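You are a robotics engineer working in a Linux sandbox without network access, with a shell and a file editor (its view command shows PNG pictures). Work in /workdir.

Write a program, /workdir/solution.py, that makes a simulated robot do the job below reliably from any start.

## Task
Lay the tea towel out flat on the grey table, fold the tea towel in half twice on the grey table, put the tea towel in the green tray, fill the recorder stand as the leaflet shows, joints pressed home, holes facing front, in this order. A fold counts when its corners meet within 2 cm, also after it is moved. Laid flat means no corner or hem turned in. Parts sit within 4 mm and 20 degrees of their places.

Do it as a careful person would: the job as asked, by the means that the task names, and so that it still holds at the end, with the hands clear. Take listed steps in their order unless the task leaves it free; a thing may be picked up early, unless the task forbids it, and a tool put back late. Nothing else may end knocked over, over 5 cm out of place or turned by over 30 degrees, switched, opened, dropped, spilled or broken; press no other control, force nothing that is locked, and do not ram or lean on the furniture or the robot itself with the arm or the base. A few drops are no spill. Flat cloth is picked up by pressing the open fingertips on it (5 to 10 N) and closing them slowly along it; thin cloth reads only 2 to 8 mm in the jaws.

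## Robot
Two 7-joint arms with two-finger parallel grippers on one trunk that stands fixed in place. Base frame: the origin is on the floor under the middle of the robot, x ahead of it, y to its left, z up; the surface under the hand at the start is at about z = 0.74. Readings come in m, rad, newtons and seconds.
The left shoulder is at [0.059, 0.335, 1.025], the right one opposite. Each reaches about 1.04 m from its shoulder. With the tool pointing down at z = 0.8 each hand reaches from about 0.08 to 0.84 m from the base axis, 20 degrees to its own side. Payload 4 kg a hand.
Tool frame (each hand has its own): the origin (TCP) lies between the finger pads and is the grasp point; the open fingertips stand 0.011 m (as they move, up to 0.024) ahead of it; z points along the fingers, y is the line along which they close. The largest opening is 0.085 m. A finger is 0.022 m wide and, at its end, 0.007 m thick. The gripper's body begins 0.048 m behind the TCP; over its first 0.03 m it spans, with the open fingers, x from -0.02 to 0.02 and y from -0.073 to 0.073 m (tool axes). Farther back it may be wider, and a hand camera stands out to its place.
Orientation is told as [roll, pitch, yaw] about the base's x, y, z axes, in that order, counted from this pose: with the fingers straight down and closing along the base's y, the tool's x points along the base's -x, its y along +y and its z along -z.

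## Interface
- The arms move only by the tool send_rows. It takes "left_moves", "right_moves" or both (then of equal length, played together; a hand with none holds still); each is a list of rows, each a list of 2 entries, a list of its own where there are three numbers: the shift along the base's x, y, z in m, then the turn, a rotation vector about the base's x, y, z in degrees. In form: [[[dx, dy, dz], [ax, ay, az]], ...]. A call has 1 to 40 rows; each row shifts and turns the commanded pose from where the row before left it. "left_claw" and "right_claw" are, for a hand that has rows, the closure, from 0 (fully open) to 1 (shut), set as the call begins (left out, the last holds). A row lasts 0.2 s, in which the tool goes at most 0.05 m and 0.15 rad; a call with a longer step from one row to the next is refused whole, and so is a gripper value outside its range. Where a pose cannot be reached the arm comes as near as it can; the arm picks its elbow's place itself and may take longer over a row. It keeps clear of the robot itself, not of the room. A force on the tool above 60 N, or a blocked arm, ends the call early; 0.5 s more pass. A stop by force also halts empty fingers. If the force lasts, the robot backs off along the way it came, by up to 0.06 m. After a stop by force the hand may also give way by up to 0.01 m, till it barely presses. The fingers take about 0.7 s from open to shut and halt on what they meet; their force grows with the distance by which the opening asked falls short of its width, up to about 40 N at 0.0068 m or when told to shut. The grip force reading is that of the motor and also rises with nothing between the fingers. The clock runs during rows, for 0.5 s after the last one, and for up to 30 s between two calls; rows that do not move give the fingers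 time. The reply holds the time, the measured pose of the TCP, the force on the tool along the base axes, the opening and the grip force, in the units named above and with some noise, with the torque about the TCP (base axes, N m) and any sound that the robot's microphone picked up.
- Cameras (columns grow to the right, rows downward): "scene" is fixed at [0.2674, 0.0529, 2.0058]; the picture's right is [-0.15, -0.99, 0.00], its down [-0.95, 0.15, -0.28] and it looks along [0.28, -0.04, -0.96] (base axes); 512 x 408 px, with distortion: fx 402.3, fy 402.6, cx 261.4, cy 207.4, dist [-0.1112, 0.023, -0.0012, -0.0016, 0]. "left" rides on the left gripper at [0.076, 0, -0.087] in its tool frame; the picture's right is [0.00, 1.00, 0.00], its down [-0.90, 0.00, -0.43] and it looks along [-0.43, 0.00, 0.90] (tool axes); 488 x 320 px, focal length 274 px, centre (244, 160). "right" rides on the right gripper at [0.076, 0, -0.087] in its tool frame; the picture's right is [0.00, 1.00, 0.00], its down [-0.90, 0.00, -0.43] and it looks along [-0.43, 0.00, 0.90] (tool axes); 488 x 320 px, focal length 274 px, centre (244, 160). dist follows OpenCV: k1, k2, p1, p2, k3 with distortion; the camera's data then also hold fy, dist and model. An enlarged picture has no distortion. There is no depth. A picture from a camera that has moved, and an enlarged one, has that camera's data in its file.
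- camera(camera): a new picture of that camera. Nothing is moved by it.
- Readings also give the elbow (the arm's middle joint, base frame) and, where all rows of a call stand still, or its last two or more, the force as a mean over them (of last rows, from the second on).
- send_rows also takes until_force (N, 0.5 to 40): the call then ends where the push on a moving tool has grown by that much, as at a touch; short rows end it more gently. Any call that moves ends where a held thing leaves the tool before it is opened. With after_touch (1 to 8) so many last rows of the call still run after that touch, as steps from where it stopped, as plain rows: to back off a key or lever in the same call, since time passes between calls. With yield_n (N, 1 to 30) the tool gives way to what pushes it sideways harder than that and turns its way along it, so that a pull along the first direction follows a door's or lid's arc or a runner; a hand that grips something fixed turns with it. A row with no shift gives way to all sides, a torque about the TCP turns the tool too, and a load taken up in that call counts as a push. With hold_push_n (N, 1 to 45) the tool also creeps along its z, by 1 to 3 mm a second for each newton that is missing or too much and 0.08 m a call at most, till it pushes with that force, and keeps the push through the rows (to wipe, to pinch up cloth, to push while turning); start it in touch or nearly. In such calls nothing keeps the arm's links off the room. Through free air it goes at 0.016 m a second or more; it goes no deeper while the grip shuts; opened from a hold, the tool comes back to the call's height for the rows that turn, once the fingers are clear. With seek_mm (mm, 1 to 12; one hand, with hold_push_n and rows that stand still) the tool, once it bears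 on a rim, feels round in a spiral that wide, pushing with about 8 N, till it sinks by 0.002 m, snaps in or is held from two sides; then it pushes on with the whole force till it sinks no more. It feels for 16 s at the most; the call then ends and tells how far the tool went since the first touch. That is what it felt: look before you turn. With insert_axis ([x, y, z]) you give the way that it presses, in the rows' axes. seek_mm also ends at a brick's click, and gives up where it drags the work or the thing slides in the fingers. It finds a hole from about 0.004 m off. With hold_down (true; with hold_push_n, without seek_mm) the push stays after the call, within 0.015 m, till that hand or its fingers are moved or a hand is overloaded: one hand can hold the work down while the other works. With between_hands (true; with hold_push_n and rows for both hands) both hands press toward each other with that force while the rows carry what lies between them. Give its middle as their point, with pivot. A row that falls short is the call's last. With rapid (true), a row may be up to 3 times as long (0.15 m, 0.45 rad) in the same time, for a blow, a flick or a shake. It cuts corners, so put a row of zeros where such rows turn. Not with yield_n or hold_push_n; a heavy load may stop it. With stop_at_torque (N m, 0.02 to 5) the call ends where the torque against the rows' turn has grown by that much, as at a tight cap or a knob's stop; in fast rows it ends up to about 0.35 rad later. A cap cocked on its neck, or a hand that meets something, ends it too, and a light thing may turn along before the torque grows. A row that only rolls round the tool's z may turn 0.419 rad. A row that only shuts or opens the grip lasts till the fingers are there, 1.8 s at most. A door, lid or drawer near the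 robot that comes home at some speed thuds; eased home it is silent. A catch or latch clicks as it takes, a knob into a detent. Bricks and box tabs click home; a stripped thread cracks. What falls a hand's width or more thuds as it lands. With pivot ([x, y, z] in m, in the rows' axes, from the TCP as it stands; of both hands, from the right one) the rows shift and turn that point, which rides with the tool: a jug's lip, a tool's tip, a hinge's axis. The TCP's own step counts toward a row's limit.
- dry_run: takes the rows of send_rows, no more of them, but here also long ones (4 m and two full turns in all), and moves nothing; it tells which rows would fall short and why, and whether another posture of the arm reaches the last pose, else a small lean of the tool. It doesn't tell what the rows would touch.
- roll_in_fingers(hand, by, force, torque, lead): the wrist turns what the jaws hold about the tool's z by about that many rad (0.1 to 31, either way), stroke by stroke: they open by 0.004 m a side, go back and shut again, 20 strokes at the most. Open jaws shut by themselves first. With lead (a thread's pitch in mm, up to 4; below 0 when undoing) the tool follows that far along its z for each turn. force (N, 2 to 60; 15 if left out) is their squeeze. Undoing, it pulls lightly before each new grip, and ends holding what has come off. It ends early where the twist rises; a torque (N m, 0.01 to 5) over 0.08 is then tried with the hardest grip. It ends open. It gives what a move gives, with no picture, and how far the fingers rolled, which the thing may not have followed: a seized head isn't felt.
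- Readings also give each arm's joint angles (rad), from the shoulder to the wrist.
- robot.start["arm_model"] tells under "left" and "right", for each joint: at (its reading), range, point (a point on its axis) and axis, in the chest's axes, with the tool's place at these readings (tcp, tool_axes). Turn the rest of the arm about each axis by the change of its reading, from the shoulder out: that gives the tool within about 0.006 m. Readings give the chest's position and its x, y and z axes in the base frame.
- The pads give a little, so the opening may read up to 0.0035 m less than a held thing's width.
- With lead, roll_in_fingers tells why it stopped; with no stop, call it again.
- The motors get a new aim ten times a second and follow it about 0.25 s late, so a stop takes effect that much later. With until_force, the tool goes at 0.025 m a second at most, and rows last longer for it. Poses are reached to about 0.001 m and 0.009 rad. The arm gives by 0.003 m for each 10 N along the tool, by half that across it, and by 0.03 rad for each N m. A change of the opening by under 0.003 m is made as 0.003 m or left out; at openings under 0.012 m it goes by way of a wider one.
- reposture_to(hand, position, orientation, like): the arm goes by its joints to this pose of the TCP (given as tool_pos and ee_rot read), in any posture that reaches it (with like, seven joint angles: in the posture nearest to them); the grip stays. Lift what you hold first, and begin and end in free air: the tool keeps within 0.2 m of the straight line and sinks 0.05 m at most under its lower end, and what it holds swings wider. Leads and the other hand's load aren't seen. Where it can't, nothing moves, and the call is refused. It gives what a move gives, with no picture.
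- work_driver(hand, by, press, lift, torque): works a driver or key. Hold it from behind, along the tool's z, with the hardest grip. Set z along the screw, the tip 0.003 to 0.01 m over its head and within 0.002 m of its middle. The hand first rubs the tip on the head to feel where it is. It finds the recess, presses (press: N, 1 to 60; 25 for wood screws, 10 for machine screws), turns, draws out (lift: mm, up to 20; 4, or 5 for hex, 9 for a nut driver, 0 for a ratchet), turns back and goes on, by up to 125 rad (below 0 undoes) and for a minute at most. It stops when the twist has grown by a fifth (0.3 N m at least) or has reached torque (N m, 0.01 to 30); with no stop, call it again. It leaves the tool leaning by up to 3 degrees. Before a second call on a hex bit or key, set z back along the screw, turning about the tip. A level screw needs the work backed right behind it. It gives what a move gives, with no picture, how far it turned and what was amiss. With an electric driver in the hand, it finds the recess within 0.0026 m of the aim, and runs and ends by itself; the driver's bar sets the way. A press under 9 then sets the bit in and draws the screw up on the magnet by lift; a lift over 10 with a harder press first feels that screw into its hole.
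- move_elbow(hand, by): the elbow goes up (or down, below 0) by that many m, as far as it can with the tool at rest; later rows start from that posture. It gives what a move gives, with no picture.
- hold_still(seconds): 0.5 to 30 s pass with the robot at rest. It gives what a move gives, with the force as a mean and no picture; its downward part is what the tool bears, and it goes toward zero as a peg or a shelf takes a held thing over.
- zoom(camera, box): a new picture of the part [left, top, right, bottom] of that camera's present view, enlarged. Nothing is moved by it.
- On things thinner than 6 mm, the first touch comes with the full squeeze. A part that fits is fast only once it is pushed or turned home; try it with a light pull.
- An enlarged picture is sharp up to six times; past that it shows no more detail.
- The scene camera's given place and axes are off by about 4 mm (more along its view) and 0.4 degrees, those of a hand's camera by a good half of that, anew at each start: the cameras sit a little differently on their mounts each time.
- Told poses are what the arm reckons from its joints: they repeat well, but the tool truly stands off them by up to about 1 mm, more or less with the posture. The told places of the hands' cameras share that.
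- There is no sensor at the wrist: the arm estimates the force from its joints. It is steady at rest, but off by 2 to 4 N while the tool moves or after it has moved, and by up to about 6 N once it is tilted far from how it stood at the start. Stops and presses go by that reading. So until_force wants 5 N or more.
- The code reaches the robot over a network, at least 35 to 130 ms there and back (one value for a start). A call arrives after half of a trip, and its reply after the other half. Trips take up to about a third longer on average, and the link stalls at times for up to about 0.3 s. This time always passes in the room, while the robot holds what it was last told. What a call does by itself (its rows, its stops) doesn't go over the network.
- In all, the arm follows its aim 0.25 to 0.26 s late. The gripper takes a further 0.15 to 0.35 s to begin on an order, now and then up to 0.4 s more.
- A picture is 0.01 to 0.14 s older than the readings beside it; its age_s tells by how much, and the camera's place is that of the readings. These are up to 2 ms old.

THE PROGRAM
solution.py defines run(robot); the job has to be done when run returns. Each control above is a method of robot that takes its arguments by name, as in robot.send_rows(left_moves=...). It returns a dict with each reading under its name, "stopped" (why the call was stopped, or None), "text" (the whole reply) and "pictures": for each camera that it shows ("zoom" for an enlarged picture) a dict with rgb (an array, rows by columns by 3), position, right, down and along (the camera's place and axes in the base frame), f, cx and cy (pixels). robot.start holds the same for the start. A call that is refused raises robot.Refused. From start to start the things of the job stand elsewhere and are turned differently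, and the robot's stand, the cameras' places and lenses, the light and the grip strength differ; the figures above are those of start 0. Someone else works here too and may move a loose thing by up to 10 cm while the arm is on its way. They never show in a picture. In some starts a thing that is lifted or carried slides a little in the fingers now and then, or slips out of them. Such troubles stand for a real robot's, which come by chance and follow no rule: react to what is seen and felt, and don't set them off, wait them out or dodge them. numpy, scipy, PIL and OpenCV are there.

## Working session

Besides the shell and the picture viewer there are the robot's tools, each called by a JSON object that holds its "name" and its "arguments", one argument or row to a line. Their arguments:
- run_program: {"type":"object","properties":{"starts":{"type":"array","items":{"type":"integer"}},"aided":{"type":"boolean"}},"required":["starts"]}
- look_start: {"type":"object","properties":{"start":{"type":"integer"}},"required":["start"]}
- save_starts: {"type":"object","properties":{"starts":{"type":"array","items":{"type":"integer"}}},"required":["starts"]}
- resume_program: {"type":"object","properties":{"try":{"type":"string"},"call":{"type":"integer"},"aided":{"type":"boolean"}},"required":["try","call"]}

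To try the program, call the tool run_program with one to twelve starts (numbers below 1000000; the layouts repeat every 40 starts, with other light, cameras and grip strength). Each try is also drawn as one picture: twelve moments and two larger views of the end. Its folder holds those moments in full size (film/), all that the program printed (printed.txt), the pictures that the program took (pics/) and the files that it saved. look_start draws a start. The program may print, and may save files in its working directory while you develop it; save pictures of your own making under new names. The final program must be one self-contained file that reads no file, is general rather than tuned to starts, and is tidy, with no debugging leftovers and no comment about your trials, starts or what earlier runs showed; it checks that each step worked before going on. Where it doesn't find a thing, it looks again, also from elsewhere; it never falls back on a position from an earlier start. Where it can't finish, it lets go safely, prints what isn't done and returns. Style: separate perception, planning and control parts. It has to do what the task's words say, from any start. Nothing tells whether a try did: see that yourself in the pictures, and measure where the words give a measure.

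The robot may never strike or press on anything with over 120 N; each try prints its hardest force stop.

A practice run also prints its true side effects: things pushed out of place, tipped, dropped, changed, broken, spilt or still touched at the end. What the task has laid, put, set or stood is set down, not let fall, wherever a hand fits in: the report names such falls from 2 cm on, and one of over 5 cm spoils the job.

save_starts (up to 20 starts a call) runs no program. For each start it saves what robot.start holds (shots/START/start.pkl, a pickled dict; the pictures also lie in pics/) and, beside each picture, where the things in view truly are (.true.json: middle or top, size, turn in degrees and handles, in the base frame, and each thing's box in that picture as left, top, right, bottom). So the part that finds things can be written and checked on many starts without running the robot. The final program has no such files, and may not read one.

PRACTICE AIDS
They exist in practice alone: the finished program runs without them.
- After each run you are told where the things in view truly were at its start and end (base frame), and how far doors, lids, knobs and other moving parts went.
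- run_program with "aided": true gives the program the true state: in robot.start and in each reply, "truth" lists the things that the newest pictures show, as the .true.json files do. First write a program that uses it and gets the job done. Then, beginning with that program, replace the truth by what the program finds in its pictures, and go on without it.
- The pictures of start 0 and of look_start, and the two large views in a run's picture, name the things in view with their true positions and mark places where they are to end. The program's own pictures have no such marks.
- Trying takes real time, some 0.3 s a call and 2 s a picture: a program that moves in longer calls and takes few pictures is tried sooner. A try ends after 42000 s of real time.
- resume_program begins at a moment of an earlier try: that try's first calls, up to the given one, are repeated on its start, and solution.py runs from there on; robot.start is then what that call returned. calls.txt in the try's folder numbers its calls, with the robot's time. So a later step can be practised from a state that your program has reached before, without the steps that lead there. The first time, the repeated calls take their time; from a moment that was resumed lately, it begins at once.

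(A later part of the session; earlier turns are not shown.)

```bash
cd /workdir; cat src/60_cloth.py
```

```text
FINGERTIP = 0.022
TOUCH_Z = TABLE_Z + 0.029
PINCH_OPENING = 0.052
CORNER_INSET = 0.045
HEM_INSET = 0.035
CREASE_INSET = {'left': 0.022, 'right': 0.013}
CREASE_OPENING = 0.044
RIDGE = 0.014
SCOOP_OPENING = 0.072
SCOOP_LEAN = 45
NIP_OPENING = 0.036
DRAG_OPENING = 0.066
TIP_INSET = 0.018
HEM_MARGIN = 0.028
OFF_EDGE = 0.022
ELBOW_ROOM = 0.25
TOUCHING = TOUCH_Z - TABLE_Z - FINGERTIP


@dataclass(eq=False)
class Stack:
    """The folded towel: how far it may jut out over the table's edge, and how deep its corners are gripped there."""
    size: np.ndarray
    layers: int
    overhang: float
    depth: float


HALF, QUARTER = Stack(HALF_SIZE, 2, 0.021, 0.018), Stack(QUARTER_SIZE, 4, 0.026, 0.022)


def towel_lane(scene):
    """The frame, on the table's front edge, of a strip beside the stand and the leaflet that takes the open towel."""
    table = scene.table
    things = ((scene.stand, STAND_SIZE), (scene.leaflet, LEAFLET_SIZE + 0.02), (scene.board, BOARD_SIZE + 0.08))
    free_from = max(table.local(frame.corners(size))[:, 1].max() for frame, size in things)
    for margin in (0.07, 0.055, 0.04):
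        lane = Frame(table.world([-TABLE_SIZE[0] / 2, free_from + margin + TOWEL_SIZE[1] / 2]), table.angle)
        if length(lane.world(TOWEL_SIZE * [1, -0.42]) - SHOULDER['right'][:2]) < 0.77:
            break
    return lane


def tray_berth(table):
    """Where the tray waits, at the table's left end, while the towel needs the room."""
    x, y = (TABLE_SIZE - TRAY_SIZE - [0.07, 0.03]) / 2
    return Frame(table.world([np.clip(0.73 - table.world([0, y])[0], -x, x), y]), table.angle)


def tray_slide(frames):
    """Poses of the left hand on the tray's left rim, all with one lean, for the tray in each of the frames."""
    for lean in sorted(range(-30, 45, 2), key=abs):
        poses = [Pose(at_height(frame.world([0, TRAY_SIZE[1] / 2 - 0.0015]), TRAY_RIM_Z + 0.007), frame.angle + 180,
                      lean * heading(frame.angle)) for frame in frames]
        if all(in_reach('left', pose) and in_reach('left', pose.backed(0.05)) for pose in poses):
            return poses
    raise Trouble('the tray is out of reach')


def arm_balls(hand, pose, opening):
    """Balls that fill the forearm and the hand, save the fingertips."""
    wrist, balls = pose.backed(WRIST_TO_TCP).p, hand_balls(opening)
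    forearm = [[*(wrist - far * forearm_to(wrist - SHOULDER[hand])), 0.046] for far in np.arange(0, FOREARM, 0.04)]
    return np.concatenate([placed(balls[balls[:, 2] < -0.01], pose), forearm])


def room_for(hand, pose, opening, obstacles):
    """The clearance of the arm in the pose and on the way down to it."""
    balls = arm_balls(hand, pose, opening)
    return clearance(np.concatenate([balls, balls - 0.07 * np.r_[pose.axes[:, 2], 0]]), obstacles)


def room_between(leg, opening):
    left, right = (arm_balls(hand, leg[hand], opening) for hand in HANDS)
    return float((np.linalg.norm(left[:, None, :3] - right[:, :3], axis=2) - left[:, 3:] - right[:, 3]).min())


def beside(left, right):
    """The left hand's pose, moved aside as far as the right arm needs to come and go."""
    return left.shifted([0, max(0, ELBOW_ROOM - (left.p[1] - right.p[1]))])


def pinch_pose(hand, place, yaw, obstacles=(), near_lean=0):
    """A pose with both fingertips on the table, either side of the place; None if there is none."""
    for more in sorted(range(-44, 45, 2), key=abs):
        pose = Pose(at_height(place, TOUCH_Z), yaw, (near_lean + more) * heading(yaw))
        if in_reach(hand, pose) and room_for(hand, pose, PINCH_OPENING, obstacles) > 0.008:
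            return pose
    return None


def tip_pose(hand, point, yaw, obstacles=(), ways=(0,), near_lean=0):
    """A pose with the shut fingertips at the point, leaned no more than need be; None if there is none."""
    outward = bearing(np.asarray(point) - SHOULDER[hand])
    for lean, way in itertools.product(sorted(range(-50, 71, 2), key=abs), ways):
        pose = Pose(point, yaw, lean * heading(outward + way) + near_lean * heading(yaw)).backed(FINGERTIP)
        if in_reach(hand, pose) and (not obstacles or room_for(hand, pose, 0, obstacles) > 0.015):
            return pose
    return None


def hem_line(lane):
    """How far along the lane a hem may lie for the hands to stand nearly upright on its corners."""
    return next((x for x in np.arange(0.38, 0.28, -0.01) if length(lane.world([x, -0.12]) - SHOULDER['right'][:2]) < 0.73), 0.28)


@dataclass(eq=False)
class Grip:
    """A pinch at the towel's edge: the pose, the way into the cloth, and that way, the yaw and the lean in the lane."""
    pose: Pose
    inward: float
    laid_inward: float
    laid_yaw: float
    lean: float

    @property
    def place(self):
        """Where the fingertips meet."""
        return self.pose.backed(-FINGERTIP).p[:2] + PINCH_OPENING / 2 * heading(self.inward)


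def edge_grip(hand, corner, laid_inward, laid_yaw, obstacles):
    inset, lean = (HEM_INSET, 20) if corner.sharp is None else (CORNER_INSET, 0)
    pose = pinch_pose(hand, corner.tip + inset * heading(corner.inward), laid_yaw + wrap(corner.inward - laid_inward), obstacles, lean)
    return pose and Grip(pose, corner.inward, laid_inward, laid_yaw, lean)


@dataclass(eq=False)
class Hem:
    """Two tips of the towel, by the hand that takes each; `facing` is 1 for a far hem and -1 for a near one."""
    corners: dict
    facing: int
    merit: float
    whole: bool

    @property
    def span(self):
        return length(self.corners['left'].tip - self.corners['right'].tip)

    @property
    def surer(self):
        """The hand whose tip is more likely a true corner."""
        return max(HANDS, key=lambda hand: self.corners[hand].sharp - 0.1 * SIDE[hand])

    @property
    def frame(self):
        """The middle between the tips, facing away from the robot."""
        left, right = (self.corners[hand].tip for hand in HANDS)
        return Frame((left + right) / 2, wrap(bearing(left - right) - 90))

    def is_pleated(self):
        return self.span < 0.275 and sum(corner.sharp for corner in self.corners.values()) > 1.1

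    def place_on(self, lane):
        """How far along the lane it lies, and how far askew."""
        return lane.local(self.frame.origin)[0], wrap(self.frame.angle - lane.angle)

    def ends_open(self, towel, lane):
        """Whether it is the end of a towel that lies more or less open along the lane."""
        return towel.openness > 0.5 and abs(self.place_on(lane)[1]) < 30

    def lies_ready(self, towel, lane):
        return self.ends_open(towel, lane) and self.place_on(lane)[0] < hem_line(lane) + 0.07

    def diagonal(self, hand):
        """The way into the cloth from a corner of the straight hem, in its frame."""
        return -SIDE[hand] * (90 + 45 * self.facing)

    def home(self, lane):
        """Its frame when the towel lies open on the lane."""
        return Frame(lane.world([HEM_MARGIN + TOWEL_SIZE[0] * (self.facing > 0), 0]), lane.angle)

    def has_room(self, goal):
        """Whether drawing the hem to the goal takes it away from the rest of the towel."""
        if self.whole:
            return self.facing * goal.local(self.frame.origin)[0] < 0.06
        x, y = goal.local(self.corners[self.surer].tip)
        return self.facing * x < 0.04 and SIDE[self.surer] * y + self.facing * x < 0.02

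    def making_room(self, goal, centre, turn):
        """Where the towel's centre has to go, as it is turned, for the hem to have room."""
        point, place = (self.frame.origin, [0, 0]) if self.whole else (self.corners[self.surer].tip, [-0.05 * self.facing, 0])
        return goal.world(place) - Frame(np.zeros(2), turn).world(point - centre)

    def grips(self, towel, obstacles):
        """Pinches along the corners' diagonals, or on the hem short of a corner that is hidden; None if there is no room."""
        grips = {}
        for hand, corner in self.corners.items():
            if self.whole or hand == self.surer:
                grips[hand] = edge_grip(hand, corner, self.diagonal(hand), 180 - 45 * self.facing * SIDE[hand], obstacles)
            else:
                place = towel.along_hem(self.corners[self.surer], -SIDE[hand] * self.facing)
                grips[hand] = edge_grip(hand, place, 90 + 90 * self.facing, 180 + 90 * SIDE[hand], obstacles)
        if None in grips.values():
            return None
        shut = {hand: grip.pose.shifted(PINCH_OPENING / 2 * heading(grip.inward)) for hand, grip in grips.items()}
        return grips if room_between(shut, 0) > 0.003 else None

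    def straightening(self, goal, obstacles):
        """Legs for fingertips that press on the sure corners and draw the hem straight at the goal; None if there are none."""
        start, ways = self.frame, {}
        for hand in HANDS if self.whole else [self.surer]:
            corner, inward = self.corners[hand], self.diagonal(hand)
            inset, turn = TIP_INSET + min(corner.height, 0.02) / 2, np.clip(wrap(start.angle + inward - corner.inward), -50, 50)
            ways[hand] = np.linspace((*start.local(corner.tip + inset * heading(corner.inward)), 180 - turn),
                                     (*([0, SIDE[hand] * TOWEL_SIZE[1] / 2] + inset * heading(inward)), 180), 5)
        legs = []
        for i, (*place, angle) in enumerate(np.linspace((*start.origin, start.angle), (*goal.origin, goal.angle), 5)):
            legs.append({hand: tip_pose(hand, at_height(Frame(np.array(place), angle).world(way[i, :2]), TABLE_Z + TOUCHING),
                                        angle + way[i, 2], obstacles, (0, -30, 30)) for hand, way in ways.items()})
        return None if any(None in leg.values() or (self.whole and room_between(leg, 0) < 0.03) for leg in legs) else legs

    def stroking(self, hand, obstacles):
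        """Legs for an upright fingertip that strokes its end of the hem outward while the other holds it; None if there are none."""
        def pose(own, out):
            place = self.frame.world([-0.013 * self.facing, SIDE[own] * out])
            return tip_pose(own, at_height(place, TABLE_Z + TOUCHING), self.frame.angle + 180 + 90 * SIDE[own], obstacles, (0, -30, 30))

        held = np.clip(self.span / 2 - 0.022, 0.056, 0.08)
        legs = [{OTHER[hand]: pose(OTHER[hand], held), hand: pose(hand, 0.056)}, {hand: pose(hand, TOWEL_SIZE[1] - self.span / 2)}]
        return legs if all(own and length(own.lean) < 13 for leg in legs for own in leg.values()) else None


def short_hems(towel, lane):
    """The likeliest far hem and near hem on the table, by the way they face."""
    hems = []
    for first, last, merit, whole in towel.hems:
        hem = Hem({'left': last, 'right': first}, 1, merit + 2 * whole, whole)
        if abs(wrap(hem.frame.angle - lane.angle - 15)) > 90:
            hem = replace(hem, corners={'left': first, 'right': last}, facing=-1)
        if lane.local([first.tip, last.tip])[:, 0].max() > 0.008:
            hems.append(replace(hem, merit=hem.merit - (abs(wrap(hem.frame.angle - lane.angle - 25)) > 80)))
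    return {hem.facing: hem for hem in sorted(hems, key=lambda hem: hem.merit)}


def any_corner(towel, obstacles):
    """A grip on the most corner-like tip that a hand can pinch, by that hand."""
    corners = sorted(towel.corners().values(), key=lambda corner: -corner.sharp)
    for corner, hand, laid_yaw in itertools.product(corners, HANDS, (90, 270)):
        grip = edge_grip(hand, corner, 180, laid_yaw, obstacles)
        if grip:
            return {hand: grip}
    raise Trouble('no corner of the towel can be reached')


def ironing(sheet, corner, obstacles):
    """Legs for fingertips that go out along a corner's diagonal, just clear of the cloth; None if there are none."""
    hand, tip = HANDS[corner // 2], sheet.corners[corner]
    inward = bearing(unit(sheet.corners[[corner - 1, corner - 3]] - tip).sum(0))
    poses = [tip_pose(hand, at_height(tip + inset * heading(inward), TABLE_Z + TOUCHING), 180 + wrap(inward + 90, 90), obstacles,
                      (0, -30, 30)) for inset in (0.06, 0.004)]
    return None if None in poses else [{hand: pose.shifted(UP * (0.001 + 0.011 * heading(length(pose.lean))[1]))} for pose in poses]


def squaring(sheet, obstacles):
    """Legs for two fingertips that stretch the shorter diagonal, farther than it springs back; None if there are none."""
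    left, right = sheet.corners[[1, 3] if sheet.skew > 0 else [0, 2]]
    along, legs = unit(left - right), []
    for inset in (0.045, 0.045 - 0.35 * (abs(sheet.skew) + 0.011)):
        legs.append({hand: tip_pose(hand, at_height(corner - SIDE[hand] * inset * along, TABLE_Z + TOUCHING), 180, obstacles,
                                    (0, -30, 30)) for hand, corner in zip(HANDS, (left, right))})
    return None if any(None in leg.values() for leg in legs) else legs


def dragging(start, goal, turn, obstacles):
    """Legs for one open hand that presses on cloth, slides it to the goal and turns it; None if there are none."""
    options = []
    for hand, yaw in itertools.product(HANDS, range(60, 301, 30)):
        way = np.linspace((*start, yaw - turn / 2), (*goal, yaw + turn / 2), 5)
        poses = [pinch_pose(hand, row[:2], row[2], obstacles) for row in way]
        if None not in poses:
            effort = max(length(pose.lean) for pose in poses) + abs(yaw - 180) / 30 + 5 * (hand == 'right')
            options.append((effort, [{hand: pose} for pose in poses]))
    return min(options, key=lambda option: option[0])[1] if options else None


def holding(frame, height, grips, obstacles):
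    """Poses on a frame's y axis, tipped about it no more than need be; `grips` holds each hand's y, yaw and lean along y."""
    for pitch in sorted(range(-36, 37, 3), key=abs) if height > TOUCHING else [0]:
        leg = {}
        for hand, (y, yaw, lean) in grips.items():
            pose = Pose(at_height(frame.world([0, y]), TABLE_Z + FINGERTIP + height), frame.angle + yaw, lean * frame.axes[1])
            leg[hand] = Pose.of(pose.p, turned(at_height(frame.axes[1], 0.0), pitch) @ pose.axes, pose.yaw)
        if all(in_reach(*item) for item in leg.items()) and (len(leg) == 1 or room_between(leg, DRAG_OPENING) > 0.02) \
                and all(room_for(*item, DRAG_OPENING, obstacles) > 0.012 for item in leg.items()):
            return leg
    return None


def folding(sheet, lane, obstacles):
    """Legs that take up the ends of the middle line, let the halves hang, and draw them onto the lane over the table's edge."""
    crease, hang = sheet.frame, HALF_SIZE[0] - RIDGE
    inward = -0.07 * crease.axes[0] * (crease.origin[0] > 0.5)
    across = np.linspace((*(crease.origin + inward), crease.angle), (*lane.world([-OFF_EDGE, 0]), lane.angle), 5)
    end = max(hang + 0.04, 0.49 - lane.origin[0])
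    way = [(-OFF_EDGE, 0.014), (end - 0.01, 0.012), (end, 0.03)]
    stations = [(crease, TOUCHING), (crease, 0.05), *((Frame(row[:2], row[2]), hang + 0.025) for row in across),
                *((Frame(lane.world([x, 0]), lane.angle), height) for x, height in way)]
    for right_lean, left_lean, left_yaw in itertools.product((0, 8, 16), (0, -8, 8), (270, 90)):
        legs = []
        for frame, height in stations:
            left, right = (sheet.size[1] / 2 - CREASE_INSET[hand] - 0.002 * (height > TOUCHING) for hand in HANDS)
            legs.append(holding(frame, height, {'left': (left, left_yaw, left_lean), 'right': (-right, 270, right_lean)}, obstacles))
        if None not in legs:
            return legs
    raise Trouble('the middle of the towel is out of reach')


def side_pose(hand, frame, point, roll=0, lean=SCOOP_LEAN, opening=0):
    """A hand that leans in from its own side of a frame, with its lower fingertip at a point: x, y and height.

    It leans farther than asked where its wrist would come too near the shoulder.
    """
    for more in range(16):
        pose = Pose(at_height(frame.world(point[:2]), TABLE_Z + point[2]), frame.angle + 180 + SIDE[hand] * roll,
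                    -SIDE[hand] * (lean + more) * frame.axes[1])
        pose = pose.shifted(pose.axes @ [0, SIDE[hand] * opening / 2, -finger_reach(opening)])
        if wrist_span(hand, pose) > 0.285:
            break
    return pose


def ledge(table, from_y):
    """The first place, going left along the table's front edge, at which the left hand can get under a corner that juts out."""
    for y in np.linspace(from_y, 0.32, 16):
        frame = Frame(table.world([-TABLE_SIZE[0] / 2, y]), table.angle)
        if length(side_pose('left', frame, (-QUARTER.overhang, -0.015, 0)).lean) < SCOOP_LEAN + 3.5:
            break
    return frame


def at_ledge(edge, stack):
    """The middle of a folded towel whose near left corner juts out at the ledge."""
    return edge.world(stack.size[::-1] * [0.5, -0.5] - [stack.overhang, 0])


def scooping(edge, depth):
    """Poses that lift an overhanging corner on the lower finger, and poses by opening that shut the upper finger on it."""
    under, low = -0.002 - 0.66 * depth, -0.028
    way = [(-0.02, y, height) for y, height in ((0.018, 0.05), (0.018, low), (under, low), (under, 0.009), (-depth, 0.009))]
    held = (-0.008, -depth, 0.009)
    return ([side_pose('left', edge, point, opening=SCOOP_OPENING) for point in way + [held]],
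            {opening: side_pose('left', edge, held, opening=opening) for opening in (0.054, 0.037, 0.022, 0.01, 0)})


def turning(half, goal, holder, obstacles):
    """Legs that slide the halved towel round, the left hand pressing on it and the right one, at `holder`, gripping its crease."""
    legs = []
    for *origin, angle in np.linspace((*half.origin, half.angle), (*goal.origin, goal.angle), 7):
        frame = Frame(np.array(origin), angle)
        right = Pose.of(at_height(frame.world(half.local(holder.p)), holder.p[2]), turned(UP, angle - half.angle) @ holder.axes)
        legs.append({'left': pinch_pose('left', frame.world([0, 0.105]), angle + 270, obstacles), 'right': right})
    if any(leg['left'] is None for leg in legs):
        raise Trouble('the halved towel cannot be turned')
    return legs


def flipping(edge, tips, ends):
    """Legs that turn the near end of the towel over onto the far one; the fingertips go from `tips` to the x in `ends`."""
    way = [(0.07, 0.035, 40, 5), (0.28, 0.083, 75, 18), (0.54, 0.126, 100, 26), (0.8, 0.098, 130, 32), (0.95, 0.052, 158, 37),
           (1, 0.018, 176, 40)]
    return [{hand: side_pose(hand, edge, (x + part * (ends[hand] - x), y - 0.002 * part - SIDE[hand] * (0.001 + 0.008 * heading(roll)[1]), height),
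                             roll, SCOOP_LEAN if hand == 'left' else lean) for hand, (x, y) in tips.items()}
            for part, height, roll, lean in way]


def pitched(hand, pose, axis):
    """The pose, tipped about a level axis through its fingertips no more than the arm needs."""
    for pitch in range(0, 70, 2):
        option = Pose.of(pose.backed(-FINGERTIP).p, turned(at_height(axis, 0.0), -pitch) @ pose.axes, pose.yaw).backed(FINGERTIP)
        if wrist_span(hand, option) < 0.7:
            return option
    raise Trouble('the tray is out of reach')


def nipping(edge, corner):
    """The right hand's pose astride the overhanging end of the second crease."""
    x, y = edge.local(corner) + [0.026, 0.016]
    return Pose(at_height(edge.world([max(x, 0.002) - NIP_OPENING / 2, y]), TOUCH_Z + 0.005), edge.angle + 90)


def stowing(edge, tips, shift):
    """Legs that lift the folded towel by its hems, held at `tips`, till it hangs, and lay it down again `shift` away."""
    way = [(0, 0.02, 0.05, 25), (0, 0.09, 0.14, 60), (0, 0.16, 0.19, 80), (0, 0.18, 0.245, 80), (1, 0.2, 0.245, 80),
           (1, 0.205, 0.195, 80), (1, 0.15, 0.165, 70), (1, 0.03, 0.06, 30), (1, 0, 0.025, 0)]
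    legs = []
    for part, ahead, height, roll in way:
        left, right = (tips[hand] + part * shift + [ahead, 0] for hand in HANDS)
        behind = (right[0] - left[0]) * heading(-roll)
        poses = {'left': side_pose('left', edge, (*left, height), roll, 33),
                 'right': Pose(at_height(edge.world([left[0] + behind[0], right[1] + 0.004]), TABLE_Z + height + behind[1]),
                               edge.angle + 90).backed(FINGERTIP)}
        legs.append({hand: pitched(hand, pose, edge.axes[1]) for hand, pose in poses.items()})
    return legs


def laying(grips, facing, lane):
    """Legs that lift the grips until the towel hangs free, and lay it along the lane the way that the hem faces.

    Where a part of the hem hangs loose beyond a grip, the hands drift the other way, so that it trails.
    """
    places = [grip.place for grip in grips.values()]
    width = length(places[0] - places[-1])
    drift = sum(SIDE[hand] * (width / 2 - 0.1) for hand, grip in grips.items() if grip.lean)

    def pose(hand, lean, x, height):
        place = lane.world([x, SIDE[hand] * width / 2 + drift * max(1 - height / 0.13, -1)])
        yaw = lane.angle + grips[hand].laid_yaw
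        return tip_pose(hand, at_height(place, TABLE_Z + height), yaw, near_lean=lean) if height else pinch_pose(hand, place, yaw, (), lean)

    if facing > 0:
        x = hem_line(lane) - 0.05
        way = [(x - 0.06, 0.22), (x - 0.12, 0.4), (-OFF_EDGE, 0.4), *np.linspace((-OFF_EDGE, 0.27), (x - 0.08, 0.05), 4), (x, 0)]
    else:
        way = [(0.16, 0.22), (0.3, 0.4), (0.52, 0.38), *np.linspace((0.45, 0.31), (0.18, 0.05), 4), (0.11, 0)]
    for apart in (0, 4, 8, 12, 18):
        leans = {hand: grip.lean - apart * SIDE[hand] * np.sign(heading(grip.laid_yaw)[1]) for hand, grip in grips.items()}
        legs = [{hand: pose(hand, lean, *station) for hand, lean in leans.items()} for station in way]
        if all(None not in leg.values() and (len(leg) == 1 or room_between(leg, 0) > 0) for leg in legs):
            return legs
    raise Trouble('the towel cannot be carried there')
```

```bash
cd /workdir; cat src/30_towel.py src/00_head.py
```

```text
TOWEL_SIZE = np.array([0.39, 0.292])
HALF_SIZE = TOWEL_SIZE * [0.5, 1]
QUARTER_SIZE = TOWEL_SIZE[::-1] / 2
STRIPES = 7
OUTER_STRIPES = (0.024, 0.033)
STRIPE_WIDTH = 0.011
CLOTH_Z = TABLE_Z + 0.002


@dataclass(eq=False)
class Corner:
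    """A tip of the towel's outline; `sharp` tells how like a flat corner it is, and is None for a place on a straight hem."""
    tip: np.ndarray
    inward: float
    sharp: float = None
    height: float = 0.0


@dataclass(eq=False)
class Sheet:
    """Four straight sides fitted to the towel's outline; `fault` is how far the outline strays from them."""
    corners: np.ndarray
    fault: float

    @property
    def middles(self):
        """The middles of the far, left, near and right side."""
        return (self.corners + np.roll(self.corners, 1, 0)) / 2

    @property
    def frame(self):
        """The middle, with its y axis through the middles of the left and right side."""
        _, left, _, right = self.middles
        return Frame((left + right) / 2, bearing(left - right) - 90)

    @property
    def size(self):
        far, left, near, right = self.middles
        return np.array([length(far - near), length(left - right)])

    @property
    def sides(self):
        return np.linalg.norm(self.corners - np.roll(self.corners, 1, 0), axis=1)

    @property
    def skew(self):
        """How much longer the diagonal from the far left corner is than the other one."""
        return length(self.corners[0] - self.corners[2]) - length(self.corners[1] - self.corners[3])

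    def unbent(self, depth):
        """The sheet with its near side, which droops, where it would be if it were level."""
        far, near = self.corners[[0, 3]], self.corners[[1, 2]]
        return replace(self, corners=np.array([far[0], *(far + depth * unit(near - far)), far[1]]))

    def measures(self, size, less, more):
        """Whether it is a clean oblong whose sides fall short of a size, or exceed it, by no more than given."""
        over = np.sort(self.sides) - np.sort(np.tile(size, 2))
        return -less < over.min() and over.max() < more and self.fault < 0.8 * less


class Towel:
    """The towel as a picture from above shows it; a second picture gives the heights of its tips."""

    def __init__(self, pictures, frame, aside=None, z=CLOTH_Z, step=0.001):
        self.above, self.aside = pictures[0], aside
        self.grid = Grid(frame, (0.7, 0.7), step)
        self.yellow = mosaic(pictures, self.grid, 'yellow', z)
        cloth = cv2.morphologyEx((self.yellow > 0.5).astype(np.uint8), cv2.MORPH_OPEN, self.grid.disc(0.003))
        joined = cv2.morphologyEx(cloth, cv2.MORPH_CLOSE, self.grid.disc(0.024))
        labels, count = ndimage.label(joined)
        sizes = ndimage.sum(joined, labels, range(count + 1))
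        self.mask = ndimage.binary_fill_holes((labels == np.argmax(sizes)) & (joined > 0))
        self.area = self.mask.sum() * step ** 2
        self.openness = self.area / TOWEL_SIZE.prod()
        if self.area > 0.005:
            self.yellow *= cv2.dilate(self.mask.astype(np.uint8), self.grid.disc(0.007))
            line = max(cv2.findContours(self.mask.astype(np.uint8), cv2.RETR_EXTERNAL, cv2.CHAIN_APPROX_NONE)[0], key=len)
            self.outline = self.grid.world(line[:, 0, ::-1])
            self.centre = self.grid.world(ndimage.center_of_mass(self.mask))

    def sheet(self):
        frame = self.grid.frame
        frame = Frame(self.centre, frame.angle + wrap(cv2.minAreaRect(self.outline.astype(np.float32))[2] - frame.angle, 45))
        points, lines = frame.local(self.outline), []
        scaled = points / np.abs(points).max(0)
        for angle in range(0, 360, 90):
            out, along = heading(angle), heading(angle + 90)
            side = points[scaled @ out > 1.1 * np.abs(scaled @ along)]
            slope, offset = np.polyfit(side @ along, side @ out, 1) if len(side) > 5 else (0, 0)
            lines.append([*(out - slope * along), -offset])
        crossings = np.cross(lines, np.roll(lines, -1, 0))
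        corners = frame.world(crossings[:, :2] / crossings[:, 2:])
        rim = np.concatenate([np.linspace(a, b, 200) for a, b in zip(corners, np.roll(corners, 1, 0))])
        apart = np.linalg.norm(rim[:, None] - self.outline, axis=2)
        return Sheet(corners, float(max(apart.min(0).max(), apart.min(1).max())))

    def bluntness(self):
        """How far the cloth falls short of each corner of its sheet."""
        return np.linalg.norm(self.sheet().corners[:, None] - self.outline, axis=2).min(1)

    def is_open(self):
        return self.openness > 0.94 and self.sheet().measures(TOWEL_SIZE, 0.04, 0.02)

    def is_flat(self):
        return self.openness > 0.96 and self.sheet().measures(TOWEL_SIZE, 0.012, 0.012)

    def corner_match(self, frame, turn, stripe):
        """How like a flat corner the cloth looks, with its first stripe that far from the side; 1 at best.

        The frame points inward from the tip; `turn` is 1 where a short hem ends, going anticlockwise, and -1 where it begins.
        """
        steps = np.arange(-0.011, 0.044, 0.002)
        along, across = np.meshgrid(steps, steps, indexing='ij')
        inside = (along > 0) & (across > 0)
        off_stripe = np.abs(across - stripe) - STRIPE_WIDTH / 2
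        yellow = self.grid.read(self.yellow, Frame(frame.origin, frame.angle - 45 * turn).world(np.stack([along, turn * across], -1)))
        near_tip = along + across < 0.024
        faults = [1 - yellow[inside & (off_stripe > 0.001)].mean(), 1 - yellow[inside & near_tip].mean(),
                  yellow[inside & (off_stripe < -0.001)].mean(), yellow[across < 0].mean(), yellow[along < 0].mean()]
        return 1 - float(np.dot(faults, [1, 0.5, 0.5, 1, 1]))

    def raised(self, place):
        """The point on the line of sight through a place at which both pictures show the same cloth."""
        if self.aside is None:
            return at_height(place, CLOTH_Z)
        patch = at_height(Grid(Frame(place, 0), (0.024, 0.024), 0.001).points, CLOTH_Z)
        first, pixels = self.above.sample(self.above.like('yellow'), patch)[0], self.above.pixels(patch)

        def misfit(z):
            second, seen = self.aside.sample(self.aside.like('yellow'), self.above.on_plane(pixels, z))
            return np.abs(first - second).mean() if seen.all() else 1.0

        return self.above.on_plane(self.above.pixels(at_height(place, CLOTH_Z)), min(np.arange(0, 0.05, 0.002) + TABLE_Z, key=misfit))

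    def corner(self, tip, inward, turn):
        fits = []
        for stripe, more in itertools.product(OUTER_STRIPES, (-12, 12)):
            frame = polished(Frame(tip, inward + more), lambda f: self.corner_match(f, turn, stripe), 0.003, 6)[0]
            fits.append((frame if length(frame.origin - tip) < 0.012 else Frame(tip, inward), turn, stripe))
        fit = max(fits, key=lambda fit: self.corner_match(*fit))
        point, inward = self.raised(fit[0].world([0.005, 0])), fit[0].angle
        return Corner(point[:2] - 0.005 * heading(inward), inward, self.corner_match(*fit), point[2] - TABLE_Z)

    def tips(self):
        """The outline's pointed places, as their number in it and their inward direction."""
        line, span = self.outline, int(0.014 / self.grid.step)
        back, ahead = unit(np.roll(line, span, 0) - line), unit(np.roll(line, -span, 0) - line)
        bend = np.degrees(np.arctan2(ahead[:, 0] * back[:, 1] - ahead[:, 1] * back[:, 0], -(back * ahead).sum(1)))
        bend = ndimage.gaussian_filter1d(bend, 2, mode='wrap')
        peaks = np.flatnonzero((bend == ndimage.maximum_filter1d(bend, 2 * span, mode='wrap')) & (bend > 30))
        return [(i, bearing(ahead[i] - back[i]) + 90) for i in peaks]

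    def stripe_ends(self):
        """1 at each place of the outline where a stripe runs out, and below 0 where one runs along it."""
        along = unit(np.roll(self.outline, -6, 0) - np.roll(self.outline, 6, 0))
        white = self.grid.read(self.yellow, self.outline + 0.004 * along[:, ::-1] * [-1, 1]) < 0.5
        marks = np.zeros(len(white))
        for run, in ndimage.find_objects(ndimage.label(white)[0]):
            size = (run.stop - run.start) * self.grid.step
            marks[(run.start + run.stop) // 2] = float(size > 0.003) if size < 0.022 else -size / 0.04
        return marks

    def corners(self):
        """Each tip taken as either end of a short hem, by its number in the outline and that end."""
        return {(i, turn): self.corner(self.outline[i], inward, turn) for i, inward in self.tips() for turn in (-1, 1)}

    def hems(self):
        """Pairs of tips, anticlockwise, with how like the ends of a short hem they are and whether all of it shows."""
        corners, marks, pairs = self.corners(), self.stripe_ends(), []
        for i, j in itertools.permutations({i for i, _ in corners}, 2):
            first, last = corners[i, -1], corners[j, 1]
            between = np.arange(i, i + (j - i) % len(marks)) % len(marks)
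            way, chord = cv2.arcLength(self.outline[between][::5].astype(np.float32), False), length(first.tip - last.tip)
            if 0.105 < chord < 0.32:
                stripes = marks[between].sum()
                merit = first.sharp + last.sharp - 0.2 * abs(stripes - STRIPES) - 10 * max(0, way - 0.31, 0.15 - chord)
                whole = way > 0.25 and merit > (0.65 if stripes > STRIPES - 0.5 and way < 0.307 else 1.28)
                pairs.append((first, last, merit, whole))
        return pairs

    def along_hem(self, corner, turn):
        """A place on the short hem that leads from a corner, well before the outline bends away from it."""
        start = np.argmin(np.linalg.norm(self.outline - corner.tip, axis=1))
        points = self.outline[(start - turn * np.arange(8, 300, 8)) % len(self.outline)]
        chords = np.linalg.norm(points[1:] - points[0], axis=1)
        straight = np.cumsum(np.linalg.norm(np.diff(points, axis=0), axis=1)) < chords + 0.008
        i = min(np.argmax(chords > np.clip(chords[straight].max() - 0.05, 0.16, 0.22)) + 1, len(points) - 2)
        return Corner(points[i], bearing(points[i + 1] - points[i - 4]) - 90 * turn)

"""Folds the tea towel into the tray, then fills the recorder stand.

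The file has three parts: perception (pictures to poses), planning (poses to
hand poses, no robot calls) and control (the moves, each with its check).
Lengths are in metres, angles in degrees, places in the base frame.
"""
import contextlib
import functools
import itertools
from dataclasses import dataclass, field, replace

import cv2
import numpy as np
from scipy import ndimage, optimize
from scipy.spatial.transform import Rotation
import os, sys, pickle, time  # DBG
LOG = open('log.txt', 'a') if os.path.basename(os.path.dirname(os.getcwd())) == 'runs' else sys.stdout  # DBG
def log(*a): print(*[np.round(x, 4).tolist() if isinstance(x, (np.ndarray, float)) else x for x in a], file=LOG, flush=True)  # DBG
KEEP = []  # DBG

HANDS = ('left', 'right')
SIDE = {'left': 1, 'right': -1}
OTHER = {'left': 'right', 'right': 'left'}
UP = np.array([0.0, 0.0, 1.0])
TABLE_Z = 0.74
TABLE_SIZE = np.array([0.64, 1.2])
TRAY_SIZE = np.array([0.28, 0.225])
TRAY_RIM_Z = TABLE_Z + 0.03


class Trouble(Exception):
    """A step did not work."""


def heading(degrees):
    return np.array([np.cos(np.radians(degrees)), np.sin(np.radians(degrees))])


def bearing(vector):
    return float(np.degrees(np.arctan2(vector[1], vector[0])))


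def wrap(degrees, half=180.0):
    return (degrees + half) % (2 * half) - half


def length(vector):
    return float(np.linalg.norm(vector))


def unit(vector):
    vector = np.asarray(vector, float)
    return vector / (np.linalg.norm(vector, axis=-1, keepdims=True) + 1e-12)


def at_height(points, z):
    points = np.asarray(points, float)[..., :2]
    return np.concatenate([points, np.broadcast_to(z, points.shape[:-1])[..., None]], -1)


def turned(axis, degrees):
    return Rotation.from_rotvec(np.asarray(axis, float) * degrees, degrees=True).as_matrix()


def outside(*gaps):
    """Signed distance from a shape that is bounded in several directions at right angles."""
    gaps = np.array(gaps)
    return np.linalg.norm(np.maximum(gaps, 0), axis=0) + np.minimum(gaps.max(0), 0)


@dataclass(eq=False)
class Frame:
    """A place and a direction on the table."""
    origin: np.ndarray
    angle: float

    @property
    def axes(self):
        return np.array([heading(self.angle), heading(self.angle + 90)])

    def world(self, local):
        return self.origin + np.asarray(local, float) @ self.axes

    def local(self, points):
        return (np.asarray(points, float)[..., :2] - self.origin) @ self.axes.T

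    def corners(self, size):
        return self.world(np.array([[1, 1], [-1, 1], [-1, -1], [1, -1]]) * np.asarray(size) / 2)
```

```bash
cd /workdir; cat src/70_arms.py src/75_survey.py src/99_run.py; cat dev/b.sh dev/build.py; cat dev/xr.py | head -60
```

```text
# ============================================================================
# Control
# ============================================================================

STILL = [[0, 0, 0], [0, 0, 0]]


class Arms:
    """Moves the hands through poses and takes their pictures."""

    def __init__(self, robot):
        self.robot, self.now = robot, robot.start
        self.mount = {hand: np.zeros(6) for hand in HANDS}
        self.grey = {hand: None for hand in HANDS}
        self.samples = {hand: [] for hand in HANDS}
        self.chains = {hand: Chain(robot.start['arm_model'][hand], robot.start['chest position']) for hand in HANDS}
        self.walls = room_blocks(Frame(np.array([1.0, 0.12]), 0))
        self.heard = ''
        self.calls = 0  # DBG

    def call(self, control, **arguments):
        try:
            return control(**arguments)
        except self.robot.Refused as refusal:
            raise Trouble(f'the robot refused: {refusal}') from refusal

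    def pose(self, hand):
        axes = Rotation.from_euler('xyz', self.now[hand + '_ee_rot']).as_matrix() @ DOWN_AXES
        pose = Pose.of(self.now[hand + '_tool_pos'], axes)
        roll = np.degrees(self.now[hand + '_joint angles'][6])
        return Pose.of(pose.p, axes, middle_yaw(hand, pose) - SIDE[hand] * roll)

    def gap(self, hand):
        return self.now[hand + '_finger_gap']

    def force(self, hand):
        return np.array(self.now[hand + '_ft_force'])

    def rows(self, legs, step):
        """Rows that take the hands together through legs, each a dict of poses by hand."""
        at = {hand: self.pose(hand) for hand in legs[0]}
        rows = {hand: [] for hand in at}
        for leg in legs:
            count = int(max(max(length(leg[h].p - at[h].p) / step, at[h].turn_to(leg[h]) / 8) for h in at)) + 1
            for hand in at:
                way = [at[hand].toward(leg[hand], t) for t in np.linspace(0, 1, count + 1)]
                rows[hand] += [[(b.p - a.p).tolist(), Rotation.from_matrix(b.axes @ a.axes.T).as_rotvec(degrees=True).tolist()]
                               for a, b in zip(way, way[1:])]
            at = leg
        return rows

    def send(self, rows, opening=None, **options):
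        for first in range(0, len(next(iter(rows.values()))), 40):
            moves = {hand + '_moves': own[first:first + 40] for hand, own in rows.items()}
            claws = {hand + '_claw': float(np.clip(1 - opening / WIDEST, 0, 1)) for hand in rows if opening is not None}
            self.now = self.call(self.robot.send_rows, **moves, **claws, **options)
            self.heard += str(self.now.get('heard') or '')
            self.calls += 1; self.truth = {**getattr(self, 'truth', {}), **{t['name']: t for t in self.now.get('truth') or []}}  # DBG
            log(f"   #{self.calls} t{self.now['time_s']:.0f}", *[f"{h[0]}{self.pose(h)} F{self.now[h + '_ft_force']} g{self.gap(h)} e{np.round(self.now[h + '_elbow'], 2).tolist()}" for h in rows], *options.values(), self.now.get('heard', ''), (self.now['stopped'] or '').split(':')[-1][:50], *[l for l in self.now['text'].splitlines() if 'leant' in l or 'first touch' in l])  # DBG
            if getattr(self, 'watch', 0): log('      C', *[(np.array(t['own_corners']) * 1000 - [0, 0, 740]).round().astype(int).tolist() + [t['top_z']] for t in self.now.get('truth') or [] if t['name'] == 'tea towel'])  # DBG
            if self.now['stopped']:
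                break
        return self.now['stopped']

    def move(self, *legs, step=0.045, rest=0, **options):
        """Moves through the legs; returns why the move was stopped, if it was."""
        return self.send({hand: rows + [STILL] * rest for hand, rows in self.rows(legs, step).items()}, **options)

    def arrived(self, leg, within=0.006):
        return all(length(self.pose(hand).p - pose.p) < within and self.pose(hand).turn_to(pose) < 600 * within
                   for hand, pose in leg.items())

    def go(self, *legs, step=0.045, **options):
        """A move through free air that has to arrive; an elbow that swings aside is raised on the way."""
        rows, raised = self.rows(legs, step), False
        while any(rows.values()):
            safe = {hand: self.chains[hand].safe_rows(self.now[hand + '_joint angles'], own, self.walls)
                    for hand, own in rows.items()}
            hand = min(safe, key=safe.get)
            count = max(safe[hand], raised)
            if count and self.send({hand: own[:count] for hand, own in rows.items()}, **options):
                raise Trouble(self.now['stopped'])
            rows = {hand: own[count:] for hand, own in rows.items()}
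            if rows[hand]:
                self.raise_elbow(hand)
                raised = True
        if not self.arrived(legs[-1]):
            if not self.arrived(legs[-1], 0.03) or self.move(legs[-1], step=step) or not self.arrived(legs[-1]):
                log('SHORT', legs[-1], [l for l in self.now['text'].splitlines() if 'short' in l])  # DBG
                raise Trouble('a hand did not get where it was sent')

    def raise_elbow(self, hand):
        pose = dict(position=self.now[hand + '_tool_pos'], orientation=self.now[hand + '_ee_rot'])
        with contextlib.suppress(Trouble):
            for angles in self.chains[hand].untwisting(self.now[hand + '_joint angles']):
                self.calls += 1; t0 = self.now['time_s']; q0 = self.now[hand + '_joint angles']  # DBG
                self.now = self.call(self.robot.reposture_to, hand=hand, like=angles.tolist(), **pose)
                log('   elbow', hand, q0[2], angles[2], np.abs(angles - self.now[hand + '_joint angles']).max(), 'dev', length(self.chains[hand].joints((angles + q0) / 2)[0][7] - self.chains[hand].joints(angles)[0][7]), self.now['time_s'] - t0)  # DBG

    def stay(self, hands, rows=1, **options):
        return self.send({hand: [STILL] * rows for hand in hands}, **options)

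    def tune(self, hand, pictures):
        """Learns from these pictures and earlier ones how a camera sits and how it shows grey."""
        self.samples[hand] = self.samples[hand][:5] + pictures
        self.mount[hand] = mount_error(self.samples[hand])
        self.grey[hand] = table_grey(self.samples[hand][:5])

    def tuned(self, hand, data):
        return Picture(data, self.mount[hand], self.grey[hand])

    def picture(self, hand):
        reply = self.call(self.robot.camera, camera=hand)
        self.keep(hand, reply)  # DBG
        return self.tuned(hand, reply['pictures'][hand])

    def close_up(self, hand, target, size):
        """An enlarged picture that shows at least `size` about the target."""
        seen = (self.pose(hand).local(target) - CAMERA_IN_TOOL) @ turned([0, -1, 0], CAMERA_TILT)
        half = PICTURE_SIZE / 2 * np.clip(FOCAL * size / seen[2] / PICTURE_SIZE[1], 1 / 6, 1)
        middle = np.clip(PICTURE_SIZE / 2 + FOCAL * np.array([seen[1], -seen[0]]) / seen[2], half, PICTURE_SIZE - half)
        reply = self.call(self.robot.zoom, camera=hand, box=[round(value) for value in (*(middle - half), *(middle + half))])
        self.keep(hand, reply)  # DBG
        return self.tuned(hand, reply['pictures']['zoom'])

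    def keep(self, hand, reply):  # DBG
        self.calls += 1; self.truth = {**getattr(self, 'truth', {}), **{t['name']: t for t in reply.get('truth') or []}}  # DBG
        KEEP.append(dict(next(iter(reply['pictures'].values())), hand=hand, call=self.calls, truth=self.truth, mount=self.mount.get(hand), grey=self.grey.get(hand), poses={h: (self.pose(h).p, self.pose(h).yaw, self.pose(h).lean, self.gap(h)) for h in HANDS}))  # DBG


SURVEY_VIEWS = [((0.6, 0.33), 80, 20, 0.48), ((0.6, 0.1), 280, 25, 0.5), ((0.68, 0.28), 180, 0, 0.5),
                ((0.45, 0.28), 180, 0, 0.5)]
SECOND_VIEWS = [((0.62, 0.4), 180, 0, 0.58), ((0.7, 0.16), 180, -8, 0.56), ((0.42, 0.2), 180, 0, 0.58)]
REST = {hand: Pose([0.45, 0.4 * SIDE[hand], 1.13], 180 + 90 * SIDE[hand]) for hand in HANDS}


def look_round(arms, views):
    """Pictures by both hands; each view is given for the left hand, and the right one mirrors it."""
    pictures = {hand: [] for hand in HANDS}
    for (x, y), yaw, tilt, distance in views:
        arms.go({hand: eye([x, y * SIDE[hand], TABLE_Z], 180 + (yaw - 180) * SIDE[hand], tilt, distance) for hand in HANDS})
        for hand in HANDS:
            pictures[hand].append(arms.picture(hand))
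    return pictures


def survey(arms):
    """Tunes the hand cameras and finds the table and the large things on it."""
    for hand in HANDS:
        arms.raise_elbow(hand)
    arms.go({hand: arms.pose(hand).at_z(1.1) for hand in HANDS}, opening=WIDEST)
    pictures = []
    for hand, own in look_round(arms, SURVEY_VIEWS).items():
        arms.tune(hand, own + [Picture(arms.robot.start['pictures'][hand])])
        pictures += [arms.tuned(hand, picture.data) for picture in own]
    for again in (True, False):
        table = find_table(pictures)
        things = [table and find(pictures, table) for find in (find_tray, find_leaflet, find_stand, find_board)]
        log('survey', table, things)  # DBG
        if None not in things:
            arms.walls = room_blocks(table)
            return Scene(table, *things)
        if again:
            pictures = sum(look_round(arms, SECOND_VIEWS).values(), [])
    raise Trouble('the table, tray, leaflet, stand or board was not found')


class Worker:
    """What the two jobs share: getting a hand about the table and looking at things."""

    def __init__(self, arms, scene):
        self.arms, self.scene = arms, scene

    def obstacles(self, hand, but=None):
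        return self.scene.obstacles(but) + [OtherHand(self.arms.pose(OTHER[hand]))]

    def travel(self, hand, goal, balls=None, but=None, **options):
        balls = hand_balls(WIDEST) if balls is None else balls
        way = route(hand, self.arms.pose(hand), goal, balls, self.obstacles(hand, but))
        if way is None:
            raise Trouble('there is no clear way for the hand')
        self.arms.go(*({hand: pose} for pose in way), **options)

    def look(self, hand, target, yaw, tilt, distance, size=None, screens=()):
        """A picture of the target by an empty hand, enlarged to a thing's size if that is given."""
        pose = viewpoint(hand, target, yaw, tilt, distance, self.obstacles(hand), screens)
        if pose is None:
            return None
        self.travel(hand, pose, opening=WIDEST)
        return self.arms.picture(hand) if size is None else self.arms.close_up(hand, target, size)



def park(arms, scene):
    """Takes the empty hands up and away from the work."""
    worker = Worker(arms, scene)
    for hand in HANDS:
        with contextlib.suppress(Trouble):
            worker.travel(hand, REST[hand])


def run(robot):
    arms, undone = Arms(robot), []
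    try:
        scene = survey(arms)
        pickle.dump((arms.mount, arms.grey, [(f.origin, f.angle) for f in (scene.table, scene.tray, scene.leaflet, scene.stand, scene.board)]), open('state.pkl', 'wb')); arms.watch = 1  # DBG
        for job in (TowelJob, RecorderJob):
            undone += job(arms, scene).run()
            park(arms, scene)
            log('NOTE', undone, 'CALLS', arms.calls); arms.watch = 0  # DBG
    except Trouble as trouble:
        undone.append(f'the job was not begun ({trouble})')
    except Exception: import traceback; log(traceback.format_exc())  # DBG
    finally: pickle.dump(KEEP, open('views.pkl', 'wb'))  # DBG
    for line in undone:
        print('Not done:', line)
#!/bin/bash
cd /workdir; cat dev/xr.py dev/$1.py > /tmp/x.py; python dev/build.py dev /tmp/x.py; python -m py_compile solution.py
import glob,sys
t=''.join(open(f).read() for f in sorted(glob.glob('/workdir/src/*.py')))
open('/workdir/dev/sol.py','w').write(t)
if 'final' in sys.argv: t=''.join(l for l in t.splitlines(True) if not l.rstrip().endswith('# DBG'))
if 'final' in sys.argv or 'dev' in sys.argv:
    if 'dev' in sys.argv and len(sys.argv)>2: t+=open(sys.argv[2]).read()
    open('/workdir/solution.py','w').write(t.rstrip()+'\n')


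def resumed(robot,run=None):
    import glob
    run=sorted(glob.glob('/workdir/runs/*_'+os.path.basename(os.getcwd()).split('_')[1]+'/state.pkl'))[-1]
    arms=Arms(robot); arms.mount,arms.grey,fr=pickle.load(open(run,'rb'))
    scene=Scene(*[Frame(*f) for f in fr]); arms.walls=room_blocks(scene.table); job=TowelJob(arms,scene); job.home=scene.tray; scene.tray=Frame(scene.table.world([-.155,.4725]),scene.table.angle) if int(run.split("/")[3][:3])<77 else tray_berth(scene.table)
    return arms,job
def run(robot):
    try: test(robot)
    except Exception:
        import traceback; log(traceback.format_exc())
    finally: pickle.dump(KEEP,open('views.pkl','wb'))
```

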